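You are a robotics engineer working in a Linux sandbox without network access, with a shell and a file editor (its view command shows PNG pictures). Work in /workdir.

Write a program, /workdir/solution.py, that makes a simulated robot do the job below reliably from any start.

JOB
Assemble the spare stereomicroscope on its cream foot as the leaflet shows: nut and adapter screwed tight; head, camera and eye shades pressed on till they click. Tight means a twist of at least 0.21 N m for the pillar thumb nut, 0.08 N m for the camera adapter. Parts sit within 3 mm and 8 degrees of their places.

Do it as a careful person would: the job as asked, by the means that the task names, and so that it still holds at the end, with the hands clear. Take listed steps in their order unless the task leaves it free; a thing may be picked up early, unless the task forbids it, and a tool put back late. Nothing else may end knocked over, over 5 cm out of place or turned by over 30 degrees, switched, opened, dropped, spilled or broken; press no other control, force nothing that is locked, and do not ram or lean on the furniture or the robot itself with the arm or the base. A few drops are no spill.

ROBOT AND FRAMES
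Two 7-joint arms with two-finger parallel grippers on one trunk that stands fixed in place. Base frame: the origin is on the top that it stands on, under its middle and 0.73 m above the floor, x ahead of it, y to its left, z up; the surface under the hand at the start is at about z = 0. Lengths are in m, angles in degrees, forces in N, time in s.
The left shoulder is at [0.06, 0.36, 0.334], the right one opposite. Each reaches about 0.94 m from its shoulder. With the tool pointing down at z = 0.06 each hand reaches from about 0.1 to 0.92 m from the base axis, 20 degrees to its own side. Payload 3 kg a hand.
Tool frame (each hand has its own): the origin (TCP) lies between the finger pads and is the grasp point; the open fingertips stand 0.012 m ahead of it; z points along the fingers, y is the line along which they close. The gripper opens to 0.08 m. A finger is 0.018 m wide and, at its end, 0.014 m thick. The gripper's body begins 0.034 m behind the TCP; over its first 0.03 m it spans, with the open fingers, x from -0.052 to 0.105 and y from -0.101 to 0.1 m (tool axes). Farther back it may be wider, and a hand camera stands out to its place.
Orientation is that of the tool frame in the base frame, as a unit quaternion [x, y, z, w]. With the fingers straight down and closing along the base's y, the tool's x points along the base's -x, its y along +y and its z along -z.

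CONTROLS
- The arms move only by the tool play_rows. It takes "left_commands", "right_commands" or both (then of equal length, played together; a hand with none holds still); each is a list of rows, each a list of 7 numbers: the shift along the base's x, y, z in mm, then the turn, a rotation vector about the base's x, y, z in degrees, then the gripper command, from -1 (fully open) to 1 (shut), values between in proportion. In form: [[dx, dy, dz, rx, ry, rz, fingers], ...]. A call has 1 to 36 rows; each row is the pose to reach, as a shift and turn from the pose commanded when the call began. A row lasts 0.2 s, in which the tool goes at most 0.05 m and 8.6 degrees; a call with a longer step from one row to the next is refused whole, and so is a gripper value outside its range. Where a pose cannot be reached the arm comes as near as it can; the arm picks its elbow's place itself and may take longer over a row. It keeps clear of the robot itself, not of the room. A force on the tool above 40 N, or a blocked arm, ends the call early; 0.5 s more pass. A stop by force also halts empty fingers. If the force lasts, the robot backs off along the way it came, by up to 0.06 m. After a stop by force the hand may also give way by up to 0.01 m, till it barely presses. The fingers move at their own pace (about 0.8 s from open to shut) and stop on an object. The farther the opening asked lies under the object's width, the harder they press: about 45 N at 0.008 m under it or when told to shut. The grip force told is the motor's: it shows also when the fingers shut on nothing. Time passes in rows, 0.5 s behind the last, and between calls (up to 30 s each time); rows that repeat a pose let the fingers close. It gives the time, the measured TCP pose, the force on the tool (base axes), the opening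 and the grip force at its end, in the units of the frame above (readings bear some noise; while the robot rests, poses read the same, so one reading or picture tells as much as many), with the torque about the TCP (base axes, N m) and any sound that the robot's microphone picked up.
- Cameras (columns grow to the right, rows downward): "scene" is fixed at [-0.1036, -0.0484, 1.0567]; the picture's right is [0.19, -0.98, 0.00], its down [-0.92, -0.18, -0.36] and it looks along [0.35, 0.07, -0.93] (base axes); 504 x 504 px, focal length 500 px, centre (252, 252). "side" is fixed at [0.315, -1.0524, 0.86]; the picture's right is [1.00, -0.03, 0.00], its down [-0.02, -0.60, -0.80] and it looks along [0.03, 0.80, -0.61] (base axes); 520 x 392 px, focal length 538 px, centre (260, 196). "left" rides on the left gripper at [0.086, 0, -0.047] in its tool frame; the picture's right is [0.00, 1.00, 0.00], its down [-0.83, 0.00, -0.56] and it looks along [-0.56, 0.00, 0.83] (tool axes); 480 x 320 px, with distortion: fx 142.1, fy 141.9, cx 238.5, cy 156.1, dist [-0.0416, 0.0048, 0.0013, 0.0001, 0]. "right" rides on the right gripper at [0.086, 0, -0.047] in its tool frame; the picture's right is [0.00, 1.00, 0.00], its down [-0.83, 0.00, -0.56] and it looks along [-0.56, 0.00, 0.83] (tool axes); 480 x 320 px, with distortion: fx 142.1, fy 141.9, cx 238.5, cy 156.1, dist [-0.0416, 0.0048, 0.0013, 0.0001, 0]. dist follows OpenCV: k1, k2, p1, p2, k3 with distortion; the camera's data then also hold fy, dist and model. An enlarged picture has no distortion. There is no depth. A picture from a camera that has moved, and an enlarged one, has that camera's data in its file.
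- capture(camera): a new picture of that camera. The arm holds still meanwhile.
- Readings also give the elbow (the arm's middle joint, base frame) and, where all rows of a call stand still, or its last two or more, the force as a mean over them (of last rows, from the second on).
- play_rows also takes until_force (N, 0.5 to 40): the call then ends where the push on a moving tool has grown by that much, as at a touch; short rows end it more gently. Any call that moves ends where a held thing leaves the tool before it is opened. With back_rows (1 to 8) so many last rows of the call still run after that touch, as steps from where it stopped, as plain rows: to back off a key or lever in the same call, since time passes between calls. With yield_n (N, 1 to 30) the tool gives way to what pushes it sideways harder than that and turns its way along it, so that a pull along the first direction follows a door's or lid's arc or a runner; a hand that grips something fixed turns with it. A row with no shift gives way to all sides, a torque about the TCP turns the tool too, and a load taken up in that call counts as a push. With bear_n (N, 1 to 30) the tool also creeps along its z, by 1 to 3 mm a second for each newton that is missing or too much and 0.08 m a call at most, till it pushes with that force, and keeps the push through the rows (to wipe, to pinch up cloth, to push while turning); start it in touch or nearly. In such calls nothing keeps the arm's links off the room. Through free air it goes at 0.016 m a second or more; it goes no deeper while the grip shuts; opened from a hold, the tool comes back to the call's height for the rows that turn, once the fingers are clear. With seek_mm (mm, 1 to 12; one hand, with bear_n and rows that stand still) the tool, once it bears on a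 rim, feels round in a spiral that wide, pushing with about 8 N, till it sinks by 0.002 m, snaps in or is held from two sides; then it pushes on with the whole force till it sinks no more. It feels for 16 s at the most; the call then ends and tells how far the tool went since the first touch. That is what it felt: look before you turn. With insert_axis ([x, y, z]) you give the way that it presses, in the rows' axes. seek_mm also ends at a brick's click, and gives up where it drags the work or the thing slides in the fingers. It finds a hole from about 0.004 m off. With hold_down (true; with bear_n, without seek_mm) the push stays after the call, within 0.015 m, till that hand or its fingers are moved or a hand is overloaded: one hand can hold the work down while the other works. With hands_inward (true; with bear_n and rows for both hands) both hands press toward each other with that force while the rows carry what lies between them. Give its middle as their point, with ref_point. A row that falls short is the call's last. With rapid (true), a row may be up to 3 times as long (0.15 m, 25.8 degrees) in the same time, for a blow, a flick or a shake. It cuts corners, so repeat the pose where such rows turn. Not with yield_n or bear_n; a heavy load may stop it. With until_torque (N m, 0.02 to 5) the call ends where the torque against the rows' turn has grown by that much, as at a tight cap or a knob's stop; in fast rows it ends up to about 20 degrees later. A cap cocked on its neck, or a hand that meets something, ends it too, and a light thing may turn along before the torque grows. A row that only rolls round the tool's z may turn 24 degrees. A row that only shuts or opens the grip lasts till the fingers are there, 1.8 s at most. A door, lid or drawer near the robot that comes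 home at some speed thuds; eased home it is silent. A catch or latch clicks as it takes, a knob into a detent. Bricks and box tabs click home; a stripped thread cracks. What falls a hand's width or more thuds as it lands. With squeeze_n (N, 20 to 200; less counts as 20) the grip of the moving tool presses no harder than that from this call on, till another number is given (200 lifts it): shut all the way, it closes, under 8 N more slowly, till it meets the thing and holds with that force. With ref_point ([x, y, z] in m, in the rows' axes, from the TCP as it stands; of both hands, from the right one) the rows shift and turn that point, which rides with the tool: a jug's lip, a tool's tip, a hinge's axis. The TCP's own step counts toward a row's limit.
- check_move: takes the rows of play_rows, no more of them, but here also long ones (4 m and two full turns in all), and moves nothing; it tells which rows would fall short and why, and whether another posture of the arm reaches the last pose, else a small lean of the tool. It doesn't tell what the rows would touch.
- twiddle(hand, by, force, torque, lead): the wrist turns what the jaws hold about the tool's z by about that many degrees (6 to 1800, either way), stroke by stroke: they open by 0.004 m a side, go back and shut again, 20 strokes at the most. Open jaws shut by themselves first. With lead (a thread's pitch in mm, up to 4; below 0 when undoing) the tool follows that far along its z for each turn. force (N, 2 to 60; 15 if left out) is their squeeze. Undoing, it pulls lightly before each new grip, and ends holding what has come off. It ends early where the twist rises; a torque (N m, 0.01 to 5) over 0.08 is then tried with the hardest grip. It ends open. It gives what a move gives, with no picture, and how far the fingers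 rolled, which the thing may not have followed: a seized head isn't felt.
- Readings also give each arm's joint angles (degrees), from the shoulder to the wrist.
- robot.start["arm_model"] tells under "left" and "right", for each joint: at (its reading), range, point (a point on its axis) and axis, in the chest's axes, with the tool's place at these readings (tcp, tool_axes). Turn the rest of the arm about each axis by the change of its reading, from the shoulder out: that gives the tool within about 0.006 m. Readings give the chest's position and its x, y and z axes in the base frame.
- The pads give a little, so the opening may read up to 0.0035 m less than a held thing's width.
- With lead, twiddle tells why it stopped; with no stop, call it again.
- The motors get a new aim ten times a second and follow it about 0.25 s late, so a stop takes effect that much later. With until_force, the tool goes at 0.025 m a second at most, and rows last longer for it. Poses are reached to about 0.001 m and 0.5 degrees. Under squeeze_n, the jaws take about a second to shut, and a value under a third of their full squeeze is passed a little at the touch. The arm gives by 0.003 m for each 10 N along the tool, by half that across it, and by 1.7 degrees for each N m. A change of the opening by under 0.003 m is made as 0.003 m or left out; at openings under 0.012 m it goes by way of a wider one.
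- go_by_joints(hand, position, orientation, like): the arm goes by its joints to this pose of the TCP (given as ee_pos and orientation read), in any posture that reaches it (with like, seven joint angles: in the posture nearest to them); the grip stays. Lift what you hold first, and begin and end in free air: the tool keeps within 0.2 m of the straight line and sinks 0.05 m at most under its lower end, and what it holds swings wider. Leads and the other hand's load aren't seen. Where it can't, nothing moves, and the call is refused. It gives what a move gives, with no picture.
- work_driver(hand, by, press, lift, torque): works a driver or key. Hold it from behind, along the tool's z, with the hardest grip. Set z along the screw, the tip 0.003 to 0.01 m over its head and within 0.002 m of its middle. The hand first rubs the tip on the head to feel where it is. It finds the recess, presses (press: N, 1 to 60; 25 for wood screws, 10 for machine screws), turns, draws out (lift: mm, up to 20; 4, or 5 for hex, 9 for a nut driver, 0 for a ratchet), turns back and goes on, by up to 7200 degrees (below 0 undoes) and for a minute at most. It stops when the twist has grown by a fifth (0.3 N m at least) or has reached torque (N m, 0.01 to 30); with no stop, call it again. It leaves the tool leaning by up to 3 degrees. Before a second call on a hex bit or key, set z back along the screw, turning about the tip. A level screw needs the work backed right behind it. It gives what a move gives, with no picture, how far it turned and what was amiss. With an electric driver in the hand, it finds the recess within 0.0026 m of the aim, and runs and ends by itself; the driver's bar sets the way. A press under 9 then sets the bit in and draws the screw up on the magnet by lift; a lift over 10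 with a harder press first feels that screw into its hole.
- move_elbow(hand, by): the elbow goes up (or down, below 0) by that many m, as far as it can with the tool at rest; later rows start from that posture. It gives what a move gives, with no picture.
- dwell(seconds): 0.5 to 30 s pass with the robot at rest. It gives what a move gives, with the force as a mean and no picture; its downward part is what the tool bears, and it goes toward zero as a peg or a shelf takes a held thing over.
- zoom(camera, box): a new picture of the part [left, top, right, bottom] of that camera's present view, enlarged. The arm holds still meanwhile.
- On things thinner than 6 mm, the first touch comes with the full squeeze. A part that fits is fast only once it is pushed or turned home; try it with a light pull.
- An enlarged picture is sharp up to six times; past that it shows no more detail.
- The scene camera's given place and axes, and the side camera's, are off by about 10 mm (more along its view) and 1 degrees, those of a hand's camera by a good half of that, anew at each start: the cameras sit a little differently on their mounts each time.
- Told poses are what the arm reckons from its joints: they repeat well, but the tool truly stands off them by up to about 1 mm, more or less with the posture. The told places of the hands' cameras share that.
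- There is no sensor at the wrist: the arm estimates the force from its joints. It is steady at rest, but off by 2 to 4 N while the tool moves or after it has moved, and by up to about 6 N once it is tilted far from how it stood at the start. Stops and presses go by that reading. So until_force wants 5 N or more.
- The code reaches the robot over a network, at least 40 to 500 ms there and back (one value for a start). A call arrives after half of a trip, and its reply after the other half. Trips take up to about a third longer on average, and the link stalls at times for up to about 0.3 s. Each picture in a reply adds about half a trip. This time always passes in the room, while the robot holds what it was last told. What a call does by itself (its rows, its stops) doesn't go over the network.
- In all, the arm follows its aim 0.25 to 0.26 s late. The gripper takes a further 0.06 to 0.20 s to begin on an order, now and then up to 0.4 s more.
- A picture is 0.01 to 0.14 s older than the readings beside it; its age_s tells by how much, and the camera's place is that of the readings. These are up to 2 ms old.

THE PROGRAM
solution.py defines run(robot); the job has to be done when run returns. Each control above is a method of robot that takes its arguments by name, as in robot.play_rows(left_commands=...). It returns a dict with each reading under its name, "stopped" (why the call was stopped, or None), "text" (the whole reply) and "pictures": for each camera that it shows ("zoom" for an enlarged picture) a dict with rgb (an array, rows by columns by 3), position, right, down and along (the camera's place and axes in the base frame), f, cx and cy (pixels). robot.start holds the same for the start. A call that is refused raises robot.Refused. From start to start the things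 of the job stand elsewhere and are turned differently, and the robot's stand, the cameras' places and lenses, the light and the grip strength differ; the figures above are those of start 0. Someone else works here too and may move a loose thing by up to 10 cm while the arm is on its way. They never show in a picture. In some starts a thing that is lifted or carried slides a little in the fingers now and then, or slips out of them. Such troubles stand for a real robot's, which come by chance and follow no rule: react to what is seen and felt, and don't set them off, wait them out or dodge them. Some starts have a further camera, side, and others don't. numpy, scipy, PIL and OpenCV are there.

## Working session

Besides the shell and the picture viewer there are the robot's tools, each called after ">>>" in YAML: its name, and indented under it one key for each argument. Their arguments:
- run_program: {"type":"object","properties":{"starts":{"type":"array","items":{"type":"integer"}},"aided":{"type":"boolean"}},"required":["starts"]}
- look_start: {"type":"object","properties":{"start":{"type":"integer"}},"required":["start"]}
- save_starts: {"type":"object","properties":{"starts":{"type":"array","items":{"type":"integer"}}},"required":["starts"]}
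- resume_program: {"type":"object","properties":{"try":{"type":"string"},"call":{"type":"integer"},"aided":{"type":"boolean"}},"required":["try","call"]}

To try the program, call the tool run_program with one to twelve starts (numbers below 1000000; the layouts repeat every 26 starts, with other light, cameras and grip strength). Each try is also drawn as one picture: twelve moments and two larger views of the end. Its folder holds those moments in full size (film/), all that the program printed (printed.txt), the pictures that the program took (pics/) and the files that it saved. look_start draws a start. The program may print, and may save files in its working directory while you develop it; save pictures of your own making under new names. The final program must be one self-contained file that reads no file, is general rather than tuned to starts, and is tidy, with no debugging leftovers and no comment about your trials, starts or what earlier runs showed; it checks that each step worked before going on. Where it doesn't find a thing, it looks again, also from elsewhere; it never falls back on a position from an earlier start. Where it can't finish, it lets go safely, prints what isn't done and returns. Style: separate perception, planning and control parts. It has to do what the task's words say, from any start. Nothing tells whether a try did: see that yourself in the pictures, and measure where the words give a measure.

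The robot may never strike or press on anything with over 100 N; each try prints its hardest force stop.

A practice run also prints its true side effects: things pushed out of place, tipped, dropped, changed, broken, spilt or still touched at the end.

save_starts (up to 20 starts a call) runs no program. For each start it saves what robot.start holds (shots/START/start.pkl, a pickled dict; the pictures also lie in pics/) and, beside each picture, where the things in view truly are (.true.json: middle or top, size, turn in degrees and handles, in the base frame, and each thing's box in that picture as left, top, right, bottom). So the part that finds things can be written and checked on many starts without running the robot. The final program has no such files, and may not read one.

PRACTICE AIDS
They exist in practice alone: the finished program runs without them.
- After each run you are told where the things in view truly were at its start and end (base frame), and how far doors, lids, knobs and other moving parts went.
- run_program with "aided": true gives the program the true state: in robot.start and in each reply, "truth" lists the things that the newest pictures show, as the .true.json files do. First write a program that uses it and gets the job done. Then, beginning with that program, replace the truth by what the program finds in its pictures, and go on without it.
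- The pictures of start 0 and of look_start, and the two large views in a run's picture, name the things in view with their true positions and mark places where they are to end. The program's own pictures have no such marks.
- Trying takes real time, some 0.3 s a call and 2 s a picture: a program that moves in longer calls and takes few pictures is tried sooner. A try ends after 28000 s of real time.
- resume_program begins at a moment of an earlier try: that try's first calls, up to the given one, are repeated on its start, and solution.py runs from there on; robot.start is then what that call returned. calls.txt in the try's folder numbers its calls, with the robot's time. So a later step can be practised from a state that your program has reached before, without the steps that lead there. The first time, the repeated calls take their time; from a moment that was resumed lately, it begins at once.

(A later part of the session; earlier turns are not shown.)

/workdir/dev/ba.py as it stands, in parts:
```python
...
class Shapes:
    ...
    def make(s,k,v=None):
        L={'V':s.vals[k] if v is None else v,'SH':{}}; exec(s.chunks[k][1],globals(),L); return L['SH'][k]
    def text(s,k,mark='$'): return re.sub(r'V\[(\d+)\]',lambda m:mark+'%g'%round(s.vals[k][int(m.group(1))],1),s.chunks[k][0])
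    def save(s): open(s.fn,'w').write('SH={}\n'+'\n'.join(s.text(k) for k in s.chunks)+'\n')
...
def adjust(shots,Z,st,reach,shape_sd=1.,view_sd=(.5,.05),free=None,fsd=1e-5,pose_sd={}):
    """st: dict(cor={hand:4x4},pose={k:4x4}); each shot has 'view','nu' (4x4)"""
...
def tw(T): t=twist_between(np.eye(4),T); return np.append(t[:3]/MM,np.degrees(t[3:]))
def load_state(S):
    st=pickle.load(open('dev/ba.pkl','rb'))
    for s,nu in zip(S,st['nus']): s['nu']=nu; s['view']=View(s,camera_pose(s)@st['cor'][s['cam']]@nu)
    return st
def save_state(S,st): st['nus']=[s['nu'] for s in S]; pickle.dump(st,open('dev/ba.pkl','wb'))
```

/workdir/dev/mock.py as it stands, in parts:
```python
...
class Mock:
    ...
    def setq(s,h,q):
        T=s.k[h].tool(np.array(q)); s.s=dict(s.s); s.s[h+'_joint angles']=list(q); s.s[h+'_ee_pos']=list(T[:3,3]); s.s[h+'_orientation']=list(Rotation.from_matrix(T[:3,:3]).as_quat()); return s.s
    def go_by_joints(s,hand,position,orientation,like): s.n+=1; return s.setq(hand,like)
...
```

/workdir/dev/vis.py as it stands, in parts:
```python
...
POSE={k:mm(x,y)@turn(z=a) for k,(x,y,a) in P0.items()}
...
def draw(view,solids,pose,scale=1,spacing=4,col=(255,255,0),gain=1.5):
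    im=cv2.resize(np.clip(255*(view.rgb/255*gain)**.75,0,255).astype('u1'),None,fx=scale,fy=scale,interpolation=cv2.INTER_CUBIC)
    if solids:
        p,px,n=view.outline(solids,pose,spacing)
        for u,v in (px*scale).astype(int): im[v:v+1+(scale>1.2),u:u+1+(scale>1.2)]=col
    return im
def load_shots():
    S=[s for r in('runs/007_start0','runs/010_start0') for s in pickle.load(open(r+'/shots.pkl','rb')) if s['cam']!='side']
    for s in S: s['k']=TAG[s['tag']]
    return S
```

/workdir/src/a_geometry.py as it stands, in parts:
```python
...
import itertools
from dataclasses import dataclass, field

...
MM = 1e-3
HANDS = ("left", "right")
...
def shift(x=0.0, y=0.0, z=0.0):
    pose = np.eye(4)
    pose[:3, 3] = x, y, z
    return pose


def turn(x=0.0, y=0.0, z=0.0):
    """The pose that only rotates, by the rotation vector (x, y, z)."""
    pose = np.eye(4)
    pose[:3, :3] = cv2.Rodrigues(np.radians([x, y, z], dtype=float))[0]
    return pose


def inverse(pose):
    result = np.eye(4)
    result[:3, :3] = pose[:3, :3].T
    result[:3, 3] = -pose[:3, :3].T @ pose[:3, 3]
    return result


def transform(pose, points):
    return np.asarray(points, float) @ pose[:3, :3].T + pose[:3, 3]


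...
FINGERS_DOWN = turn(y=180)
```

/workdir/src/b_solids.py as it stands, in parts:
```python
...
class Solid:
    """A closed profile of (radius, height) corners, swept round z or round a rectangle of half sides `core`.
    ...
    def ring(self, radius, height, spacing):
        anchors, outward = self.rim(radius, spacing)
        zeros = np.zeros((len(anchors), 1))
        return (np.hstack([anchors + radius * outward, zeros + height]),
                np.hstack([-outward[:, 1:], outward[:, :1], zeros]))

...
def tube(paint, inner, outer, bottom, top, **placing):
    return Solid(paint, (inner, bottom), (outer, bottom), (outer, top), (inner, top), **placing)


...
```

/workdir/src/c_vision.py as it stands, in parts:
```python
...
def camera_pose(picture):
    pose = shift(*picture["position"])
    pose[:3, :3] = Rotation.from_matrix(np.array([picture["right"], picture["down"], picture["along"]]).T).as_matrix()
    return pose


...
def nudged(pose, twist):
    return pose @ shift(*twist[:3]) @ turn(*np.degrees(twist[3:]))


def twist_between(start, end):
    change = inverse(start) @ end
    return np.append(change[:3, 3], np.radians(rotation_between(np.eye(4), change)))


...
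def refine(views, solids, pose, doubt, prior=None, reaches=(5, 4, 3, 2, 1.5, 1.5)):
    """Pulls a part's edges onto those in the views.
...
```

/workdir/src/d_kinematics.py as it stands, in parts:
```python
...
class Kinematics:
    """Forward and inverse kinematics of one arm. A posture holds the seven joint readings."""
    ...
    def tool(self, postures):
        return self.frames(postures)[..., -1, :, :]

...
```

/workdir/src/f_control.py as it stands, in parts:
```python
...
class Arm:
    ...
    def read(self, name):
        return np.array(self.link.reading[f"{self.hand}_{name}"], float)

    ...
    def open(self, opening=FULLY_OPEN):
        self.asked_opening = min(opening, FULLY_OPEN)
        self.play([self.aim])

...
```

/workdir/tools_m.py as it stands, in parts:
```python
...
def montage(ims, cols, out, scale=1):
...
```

View /workdir/m.png

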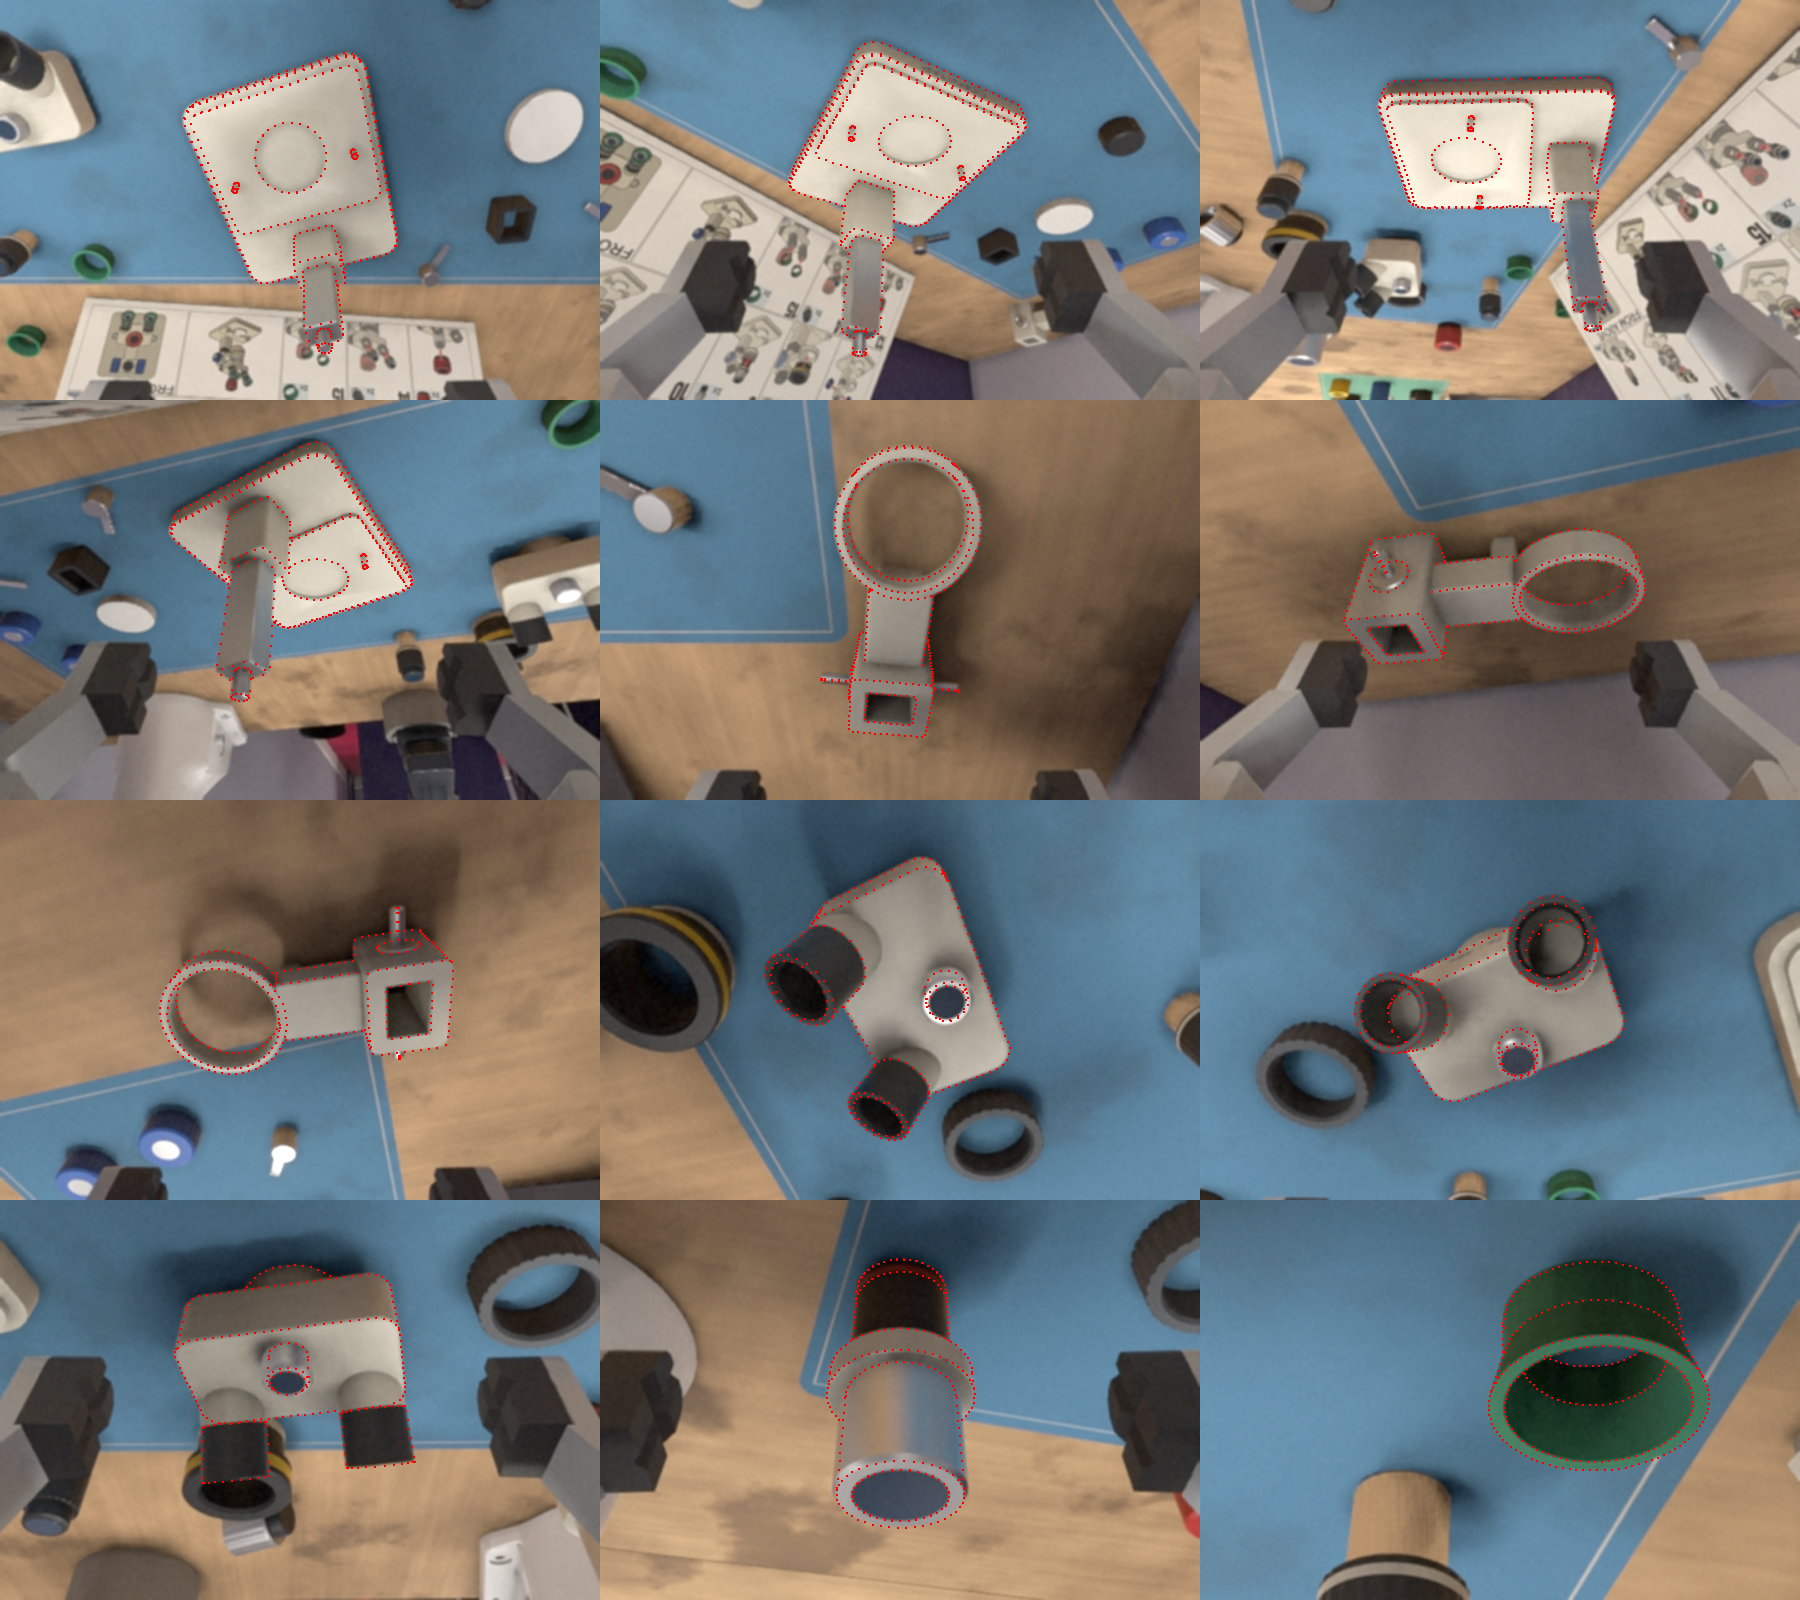

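```bash
cd /workdir && export OMP_NUM_THREADS=1 OPENBLAS_NUM_THREADS=1 && python - <<'E'
s=open('dev/shapes.txt').read()
for a,b in [("rod('metal',$0.4,-l,l","rod('metal',3,-l,l"),("rod('metal',$7.8,b,p,1","rod('metal',$9,b,p,1"),("rod('white',$28.1,0,$8.5,$-0)","rod('white',$27.7,0,$9.5)"),("rod('metal',$19.6,b,h,$0)","rod('metal',$21.5,b,h,$1.5)"),
 ("rod('metal',$14,0,a,$-0), rod('black',$10.9,a,$42.4,$-0)","rod('metal',$14.3,0,a), rod('black',$11,a,41,1)"),("tube('red',o-.5,o+.1,$0.3,$7.4)","tube('red',o-.5,o+.1,$3,$7.4)")]:
    assert a in s,a
    s=s.replace(a,b)
open('dev/shapes.txt','w').write(s)
E
cat > dev/t.py <<'E'
exec(open('/workdir/dev/ba.py').read())
S=load_shots(); Z=Shapes(); st=load_state(S)
start=pickle.load(open('shots/0/start.pkl','rb')); K={h:Kinematics(h,start) for h in HANDS}
# per view information about the camera pose
D=[]
for s in S:
    if s['k'] in('adapter',): continue
    v=s['view']; T=st['pose'][s['k']]; f=refine([v],Z.make(s['k']),T,(3,3,3,2,2,2),reaches=(2,1.5,1.5))
    D.append((s,f))
ks=sorted({s['k'] for s,f in D})
def model(mode):
    def res(x):
        out=[]
        for s,f in D:
            h=HANDS.index(s['cam']); p=x[h*20:h*20+20]; q=np.array(s['state'][s['cam']+'_joint angles']); k=K[s['cam']]
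            dq=p[6:13]*('j' in mode)
            C=shift(*p[13:16]*MM*('b' in mode))@k.tool(q+dq)@inverse(k.tool(q))@camera_pose(s)@nudged(st['cor'][s['cam']],np.append(p[:3]*MM,np.radians(p[3:6])))
            o=x[41+3*ks.index(s['k']):][:3]; T=shift(z=x[40]*MM*('z' in mode))@st['pose'][s['k']]@mm(o[0],o[1])@turn(z=o[2])
            e=twist_between(inverse(s['view'].pose)@f.pose,inverse(C)@T)
            cov=np.linalg.inv(f.information+np.diag([1e2]*3+[1]*3))+np.diag([(.1*MM)**2]*3+[np.radians(.1)**2]*3)
            out+=list(np.linalg.cholesky(np.linalg.inv(cov)).T@e)
        return np.append(out,x/np.array(([10]*6+[.2]*7+[1]*7)*2+[3]+[10]*(len(x)-41)))
    r=least_squares(res,np.zeros(41+3*len(ks)),loss='soft_l1',max_nfev=8); print(mode,round(r.cost),r.x[:16],r.x[20:36],r.x[40]); return r
for m in('','z','j','jz','jzb'): r=model(m)
print({k:(st['pose'][k]@mm(*r.x[41+3*i:][:2]))[:2,3]*1000-POSE[k][:2,3]*1000 for i,k in enumerate(ks)})
for h in HANDS: print(np.std([tw(s['nu']) for s in S if s['cam']==h],axis=0))
E
time python dev/t.py
```

```text
 450 [ 0.06  0.18  0.08  0.03 -0.01 -0.    0.    0.    0.    0.    0.    0.   -0.    0.   -0.   -0.  ] [-0.04  0.01  0.17 -0.02  0.01  0.01  0.    0.   -0.    0.   -0.    0.    0.    0.    0.    0.  ] 2.054756742519805e-17
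z 443 [ 0.05  1.24 -1.36  0.05 -0.01  0.    0.    0.    0.    0.    0.    0.   -0.    0.   -0.    0.  ] [-0.05  0.98 -1.26 -0.02  0.01  0.01  0.   -0.   -0.    0.   -0.   -0.    0.   -0.    0.    0.  ] 1.7078212231751622
j 327 [ 0.01  0.    0.16  0.03 -0.   -0.01 -0.03 -0.05  0.02  0.   -0.02  0.01 -0.01 -0.   -0.    0.  ] [-0.03  0.04  0.08 -0.   -0.01  0.02  0.03 -0.03 -0.02  0.03  0.07  0.03 -0.02  0.   -0.    0.  ] 1.4923675984017798e-17
jz 329 [ 0.01  0.01  0.11  0.01 -0.   -0.01 -0.03 -0.05  0.02  0.   -0.03  0.01 -0.01  0.    0.   -0.  ] [-0.03  0.03  0.05 -0.01 -0.01  0.02  0.03 -0.04 -0.02  0.03  0.07  0.04 -0.01 -0.    0.    0.  ] 0.11103027517766015
jzb 317 [ 0.01  0.03  0.1   0.01 -0.   -0.01 -0.02 -0.05  0.02  0.01 -0.02  0.01 -0.01  0.09  0.04 -0.07] [-0.03  0.04  0.07 -0.01 -0.02  0.03  0.03 -0.04 -0.01  0.03  0.06  0.03 -0.01 -0.01 -0.08 -0.03] 0.10489840275290206
{'arm': array([-0.92, -0.38]), 'camera': array([1.68, 0.99]), 'clip': array([-0.71,  0.67]), 'collar': array([-0.81, -0.22]), 'disc': array([-0.93, -0.24]), 'eyepiece': array([-0.9 ,  0.32]), 'foot': array([-0.97,  0.4 ]), 'head': array([-0.08, -0.23]), 'light': array([-0.65,  0.07]), 'nut': array([-0.12,  0.17]), 'objective': array([-0.19, -0.15]), 'shade': array([15.85,  3.48]), 'wheel': array([-0.87,  0.61]), 'zring': array([-0.73,  0.11])}
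[0.24 0.35 0.22 0.01 0.01 0.  ]
[0.32 0.3  0.26 0.01 0.01 0.  ]
real	1m11.612s
user	1m11.017s
sys	0m0.584s
```

```bash
cd /workdir && export OMP_NUM_THREADS=1 OPENBLAS_NUM_THREADS=1 && cat > dev/t.py <<'E'
exec(open('/workdir/dev/ba.py').read())
S=load_shots(); Z=Shapes(); st=load_state(S)
s=[s for s in S if s['k']=='adapter']
for reach in (4,3,3,2,2): sd,ix=adjust(S,Z,st,reach,view_sd=(.4,.03),shape_sd=.3)
for k in ('foot','objective','adapter','head','disc','light'): print(Z.text(k,''))
Z.save(); save_state(S,st)
ims=[]
for k,idx in (('light',(0,1)),('adapter',(0,1)),('objective',(0,1)),('clip',(0,1)),('collar',(0,1)),('disc',(0,1)),('nut',(0,1)),('eyepiece',(0,1))):
    L=[s for s in S if s['k']==k]; ims+=[draw(L[i]['view'],Z.make(k),st['pose'][k],1.25,8,(255,0,0),1.4)[:,80:520] for i in idx]
montage(ims,4,'m.png')
E
time python dev/t.py
```

```text
r=15.6; sy=-27.1; py=57.2; t0=15.7; t1=18.6; t2=65; t3=136.3; px=50.1; pz=30.2; pr=2.1; pny=-18.9; rr=28.9
SH['foot']=[rod('cream',r,0,t0,1,core=(72.4-r,87.3-r)), rod('cream',8,t0,t1,core=(57.6,45.7),at=mm(y=-26.8)), rod('cream',4,t0,t2,core=(14.9,11.9),at=mm(y=py)),
  rod('metal',1,t2,t3,core=(10.8,7.8),at=mm(y=py)), rod('metal',4.7,t3,149.9,at=mm(y=py)), rod('metal',pr,t1,pz,at=mm(px,pny)), rod('metal',pr,t1,pz,at=mm(-px,pny)), tube('cream',rr,rr+.01,t1-.01,t1,at=mm(y=sy))]
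a=43; b=52.7; h=86.8; o=18.7
SH['objective']=[rod('black',o,0,a), tube('red',o-.5,o+.1,3.4,7.4), rod('cream',26,a,b), rod('metal',21,b,h,1.4), rod('glass',14.9,h,h+.1)]
a=31.7
SH['adapter']=[rod('metal',14,0,a), rod('black',10.6,a,41,1)]
a=13.8; b=38.6; y=19.3; p=51.5; tx=29.9; ty=-12.2; ta=30.1; i=11.5; o=13.8; t0=3; t1=23.8; r=9.8
SH['head']=[rod('cream',24.1,0,a,at=mm(y=9.6)), rod('cream',r,a,b,core=(44.8-r,27.8-r),at=mm(y=7.2)), rod('metal',8.3,b,p,1,at=mm(y=y)), rod('glass',6.8,p,p+.1,at=mm(y=y)),
  tube('black',i,o,t0,t1,at=mm(tx,ty,42)@turn(x=ta)), tube('black',i,o,t0,t1,at=mm(-tx,ty,42)@turn(x=ta))]
SH['disc']=[rod('white',28.1,0,8.5)]
i=19.3; a=21.5; o=29.3; h=34.8
SH['light']=[tube('black',i,24.8,0,a), Solid('black',(i,a),(o,a),(o,h),(20.7,h),(i,33.2)), tube('yellow',o-.5,o+.1,24.9,31.2)]
real	0m17.433s
user	0m16.614s
sys	0m0.736s
```

View /workdir/m.png

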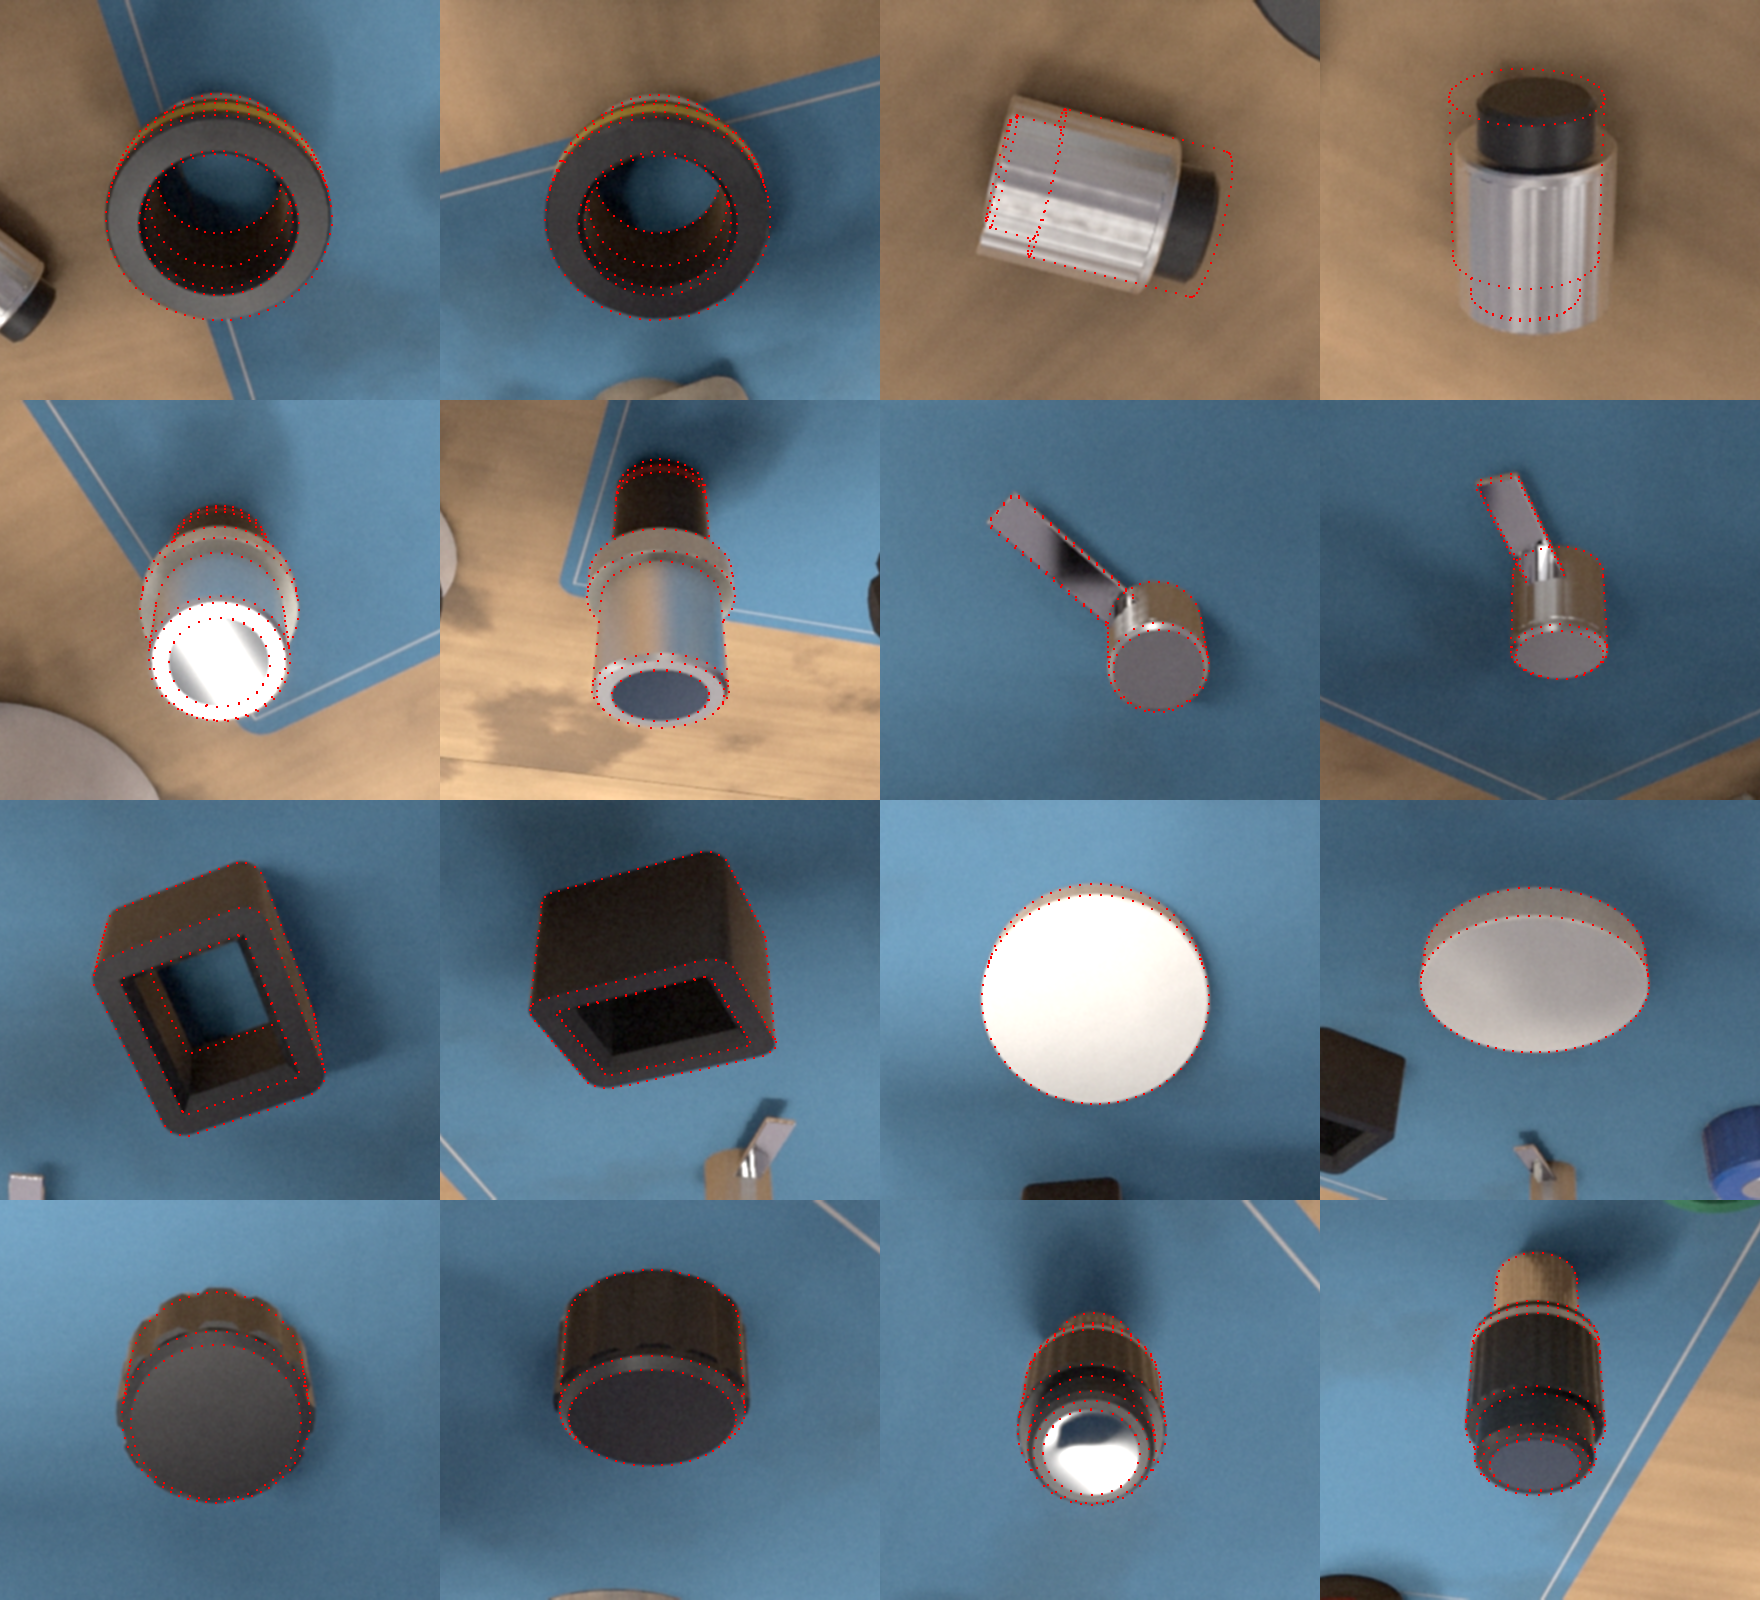

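```bash
cd /workdir && cat > src/b_kit.py <<'E'


@dataclass(eq=False)
class Grip:
    tool: np.ndarray        # the tool's pose in the part's frame
    width: float
    cost: float


def grips(width, heights, pitches=(0,), yaws=(0,), at=(0, 0), back=0.0, cost=0.0):
    """Grips across a part. A pitch above 0 leans the hand away from its camera; `back` draws it out a little."""
    return [Grip(mm(*at, height) @ turn(z=yaw) @ turn(y=pitch) @ mm(z=back) @ FINGERS_DOWN, width * MM,
                 cost + abs(pitch) / 20 + 0.3 * rank)
            for rank, height in enumerate(heights) for pitch in pitches for yaw in yaws]


@dataclass(eq=False)
class Kind:
    """A sort of part. Its frame stands under the hole or shank by which it is fitted, with z as in the assembly."""
    name: str
    solids: list
    grips: list = ()
    period: float = 0.0     # the least turn about z that makes no difference; 0 for a round part

    def turns(self, step=15):
        """The turns about z, at least `step` apart, that make no difference."""
        return [turn(z=angle) for angle in np.arange(0, 360, self.period or step)]

    @cached_property
    def hull(self):
        return np.concatenate([transform(s.at, s.ring(r, z, 4 * MM)[0]) for s in self.solids for r, z in s.profile])

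    @cached_property
    def centre(self):
        return (self.hull.min(axis=0) + self.hull.max(axis=0)) / 2

    @cached_property
    def radius(self):
        return np.linalg.norm(self.hull - self.centre, axis=1).max()


LEANS = (0, 15, -15, 30, 45)
TUBES = [mm(side * 30, -21.7, 42) @ turn(x=30) for side in (1, -1)]
AXLES = [mm(z=27) @ turn(y=side * 90) for side in (1, -1)]

FOOT = Kind("microscope foot", [
    rod("cream", 15.5, 0, 15.6, bevel=1, core=(56.8, 71.8)),
    rod("cream", 8, 15.6, 18.5, core=(57.6, 45.7), at=mm(y=-26.8)),
    tube("cream", 28.8, 28.9, 18.4, 18.5, at=mm(y=-27)),
    rod("cream", 4, 15.6, 65, core=(14.9, 11.9), at=mm(y=57)),
    rod("metal", 1, 65, 136.4, core=(10.8, 7.8), at=mm(y=57)),
    rod("metal", 4.7, 136.4, 150.5, at=mm(y=57)),
    *(rod("metal", 2.1, 18.5, 30.2, at=mm(side * 50, -19)) for side in (1, -1))], period=360)
DISC = Kind("stage disc", [rod("white", 28, 0, 8.8)], grips(55.5, (15.5, 17, 18.5), LEANS))
CLIP = Kind("stage clip", [rod("metal", 8.5, 0, 17.7, bevel=0.8), rod("metal", 0.1, 6.1, 7.1, core=(13.9, 3.4), at=mm(22))],
            grips(17, (16.5, 18), LEANS, (0, 180)) + grips(17, (21,), LEANS[:3], range(15, 360, 30), cost=1), period=360)
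COLLAR = Kind("stop collar", [Solid("black", (0.1, 0), (5.5, 0), (5.5, 23.8), (1.2, 23.8), (0.1, 22.6), core=(12.8, 9.8))],
              grips(30.6, (26,), LEANS) + grips(36.6, (26,), LEANS, (90,)), period=180)
FOCUS_ARM = Kind("focus arm", [
    Solid("cream", (0.1, 0), (8, 0), (8, 47.6), (0.1, 47.6), core=(12.2, 9.2)),
    rod("cream", 2, 16.5, 32.9, core=(12.8, 18.7), at=mm(y=-36.2)),
    tube("cream", 26.6, 29.8, 18.9, 33.7, at=mm(y=-84)),
    rod("cream", 1, 0, 16.5, core=(8, 4), at=mm(y=-49)),
    rod("metal", 3, -38, 38, at=AXLES[0]), rod("metal", 9.2, -21.9, 21.9, at=AXLES[0])],
    grips(29.6, (33,), LEANS, (90, -90), at=(0, -36)) + grips(34.4, (48,), LEANS, (0, 180), cost=1)
    + grips(59.6, (31,), LEANS, (90, -90), at=(0, -84), cost=3), period=360)
NUT = Kind("pillar thumb nut", [rod("black", 15.1, 0, 19, bevel=1.5)], grips(31, (16.5,)))
WHEEL = Kind("focus wheel", [rod("blue", 18.6, 0, 19.8, bevel=1.5), rod("metal", 9, 19.8, 20)],
             grips(37, (18,), (45, 30, 15, 0, -15), cost=0))
LIGHT = Kind("light ring", [
    Solid("black", (19.3, 0), (25.5, 0), (25.5, 21.5), (29.3, 21.5), (29.3, 35), (20.7, 35), (19.3, 33.4)),
    tube("yellow", 28.8, 29.4, 24.9, 31.2)], grips(58.5, (35,), LEANS))
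OBJECTIVE = Kind("zoom objective", [
    rod("black", 18.7, 0, 43), tube("red", 18.2, 18.8, 3.4, 7.4), rod("cream", 26, 43, 52.7),
    rod("metal", 21.3, 52.7, 87, bevel=1.5), rod("glass", 14.9, 87, 87.1)], grips(43, (77,), LEANS))
ZOOM_RING = Kind("zoom ring", [tube("black", 22.7, 27.8, 0, 19.8)], grips(55.5, (18,), LEANS))
HEAD = Kind("binocular head", [
    rod("cream", 9.8, 13.8, 38.7, core=(35, 18), at=mm(y=-2.3)), rod("cream", 24.1, 0, 13.8),
    rod("metal", 8.8, 38.7, 51.6, bevel=1, at=mm(y=9.8)), rod("glass", 6.8, 51.6, 51.7, at=mm(y=9.8)),
    *(tube("black", 11.3, 13.8, 3, 23.8, at=pose) for pose in TUBES)],
    grips(55.6, (40,), (0,), (0, 180), at=(0, -2.3)), period=360)
ADAPTER = Kind("camera adapter", [rod("metal", 14.2, 0, 31.7), rod("black", 10.8, 31.7, 41, bevel=1)],
               grips(28.5, (21,), (-45, -60, -75, -90, 75, 90), back=4))
CAMERA = Kind("camera", [rod("black", 19.9, 0, 9.5), rod("red", 21.9, 9.5, 33.7, bevel=2), rod("glass", 13, 33.7, 33.9)],
              grips(43.8, (26,), LEANS))
EYEPIECE = Kind("eyepiece", [
    rod("metal", 10, 0, 19.3), rod("black", 14.3, 19.3, 41.2), tube("white", 13.8, 14.4, 20.7, 22.8),
    rod("black", 12, 41.2, 49, bevel=1.2), rod("glass", 9, 49, 49.1)], grips(28, (37,), LEANS))
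SHADE = Kind("eye shade", [Solid("green", (12.3, 0), (15.6, 0), (15.6, 8.2), (18, 17.2), (15.4, 17.2), (12.3, 8.2))],
             grips(36, (16,), LEANS))


@dataclass(eq=False)
class Step:
    """One part's place: `seat` is its pose in the frame of the part that takes it, the `parent`-th one fitted."""
    kind: Kind
    parent: Kind
    seat: np.ndarray
    entry: float            # mm above its seat at which the part first meets its parent
    action: str = "set"     # set, slide, press or screw
    which: int = 0          # of two parents of one kind
    torque: float = 0.0


LEAFLET = [
    Step(DISC, FOOT, mm(0, -27, 15.6), 3),
    *(Step(CLIP, FOOT, mm(side * 50, -19, 18.5) @ turn(z=90 + side * 90), 12) for side in (1, -1)),
    Step(COLLAR, FOOT, mm(0, 57, 65), 87, "slide"),
    Step(FOCUS_ARM, FOOT, mm(0, 57, 89), 63),
    Step(NUT, FOCUS_ARM, mm(z=48), 14, "screw", torque=0.21),
    *(Step(WHEEL, FOCUS_ARM, axle @ mm(z=23), 15) for axle in AXLES),
    Step(LIGHT, FOCUS_ARM, mm(0, -84, 12.3), 22),
    Step(OBJECTIVE, LIGHT, mm(z=-8), 43),
    Step(ZOOM_RING, OBJECTIVE, mm(z=52.7), 35),
    Step(HEAD, OBJECTIVE, mm(z=75), 12, "press"),
    Step(ADAPTER, HEAD, mm(0, 9.8, 38.7), 13, "screw", torque=0.08),
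    Step(CAMERA, ADAPTER, mm(z=31.7), 10, "press"),
    *(Step(EYEPIECE, HEAD, pose @ mm(z=4.5), 20) for pose in TUBES),
    *(Step(SHADE, EYEPIECE, mm(z=41.2), 8, "press", which) for which in (0, 1))]
E
mv src/b_kit.py src/b_xkit.py
sed -i 's/^from dataclasses import dataclass, field/from dataclasses import dataclass, field\nfrom functools import cached_property/' src/a_geometry.py
python - <<'E'
import pickle
s=pickle.load(open('/workdir/shots/0/start.pkl','rb'))
print(s.keys()); print({k:v for k,v in s['pictures']['left'].items() if k!='rgb'})
E
cat runs/010_start0/calls.txt | head -8; ls runs/010_start0
```

```text
dict_keys(['stopped', 'text', 't', 'left_ee_pos', 'left_orientation', 'left_wrist_force', 'left_wrist_torque', 'left_width', 'left_gripper_force', 'left_joint angles', 'left_elbow', 'right_ee_pos', 'right_orientation', 'right_wrist_force', 'right_wrist_torque', 'right_width', 'right_gripper_force', 'right_joint angles', 'right_elbow', 'chest position', 'chest axes', 'pictures', 'arm_model'])
{'position': array([0.4984, 0.1915, 0.2965]), 'right': array([1.0e-04, 1.0e+00, 1.3e-03]), 'down': array([ 8.286e-01, -8.000e-04,  5.599e-01]), 'along': array([ 0.5599,  0.0011, -0.8286]), 'f': 142.1, 'cx': 238.5, 'cy': 156.1, 'fy': 141.9, 'dist': array([-0.0416,  0.0048,  0.0013,  0.0001,  0.    ]), 'model': 'radial', 'age_s': 0.107}
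1 3.4 s play_rows
2 7.0 s play_rows
3 11.2 s play_rows
4 11.4 s zoom
5 15.5 s play_rows
6 16.4 s move_elbow
7 16.6 s zoom
8 19.3 s play_rows
calls.txt
film
film.png
pics
printed.txt
shots.pkl
solution.py
```

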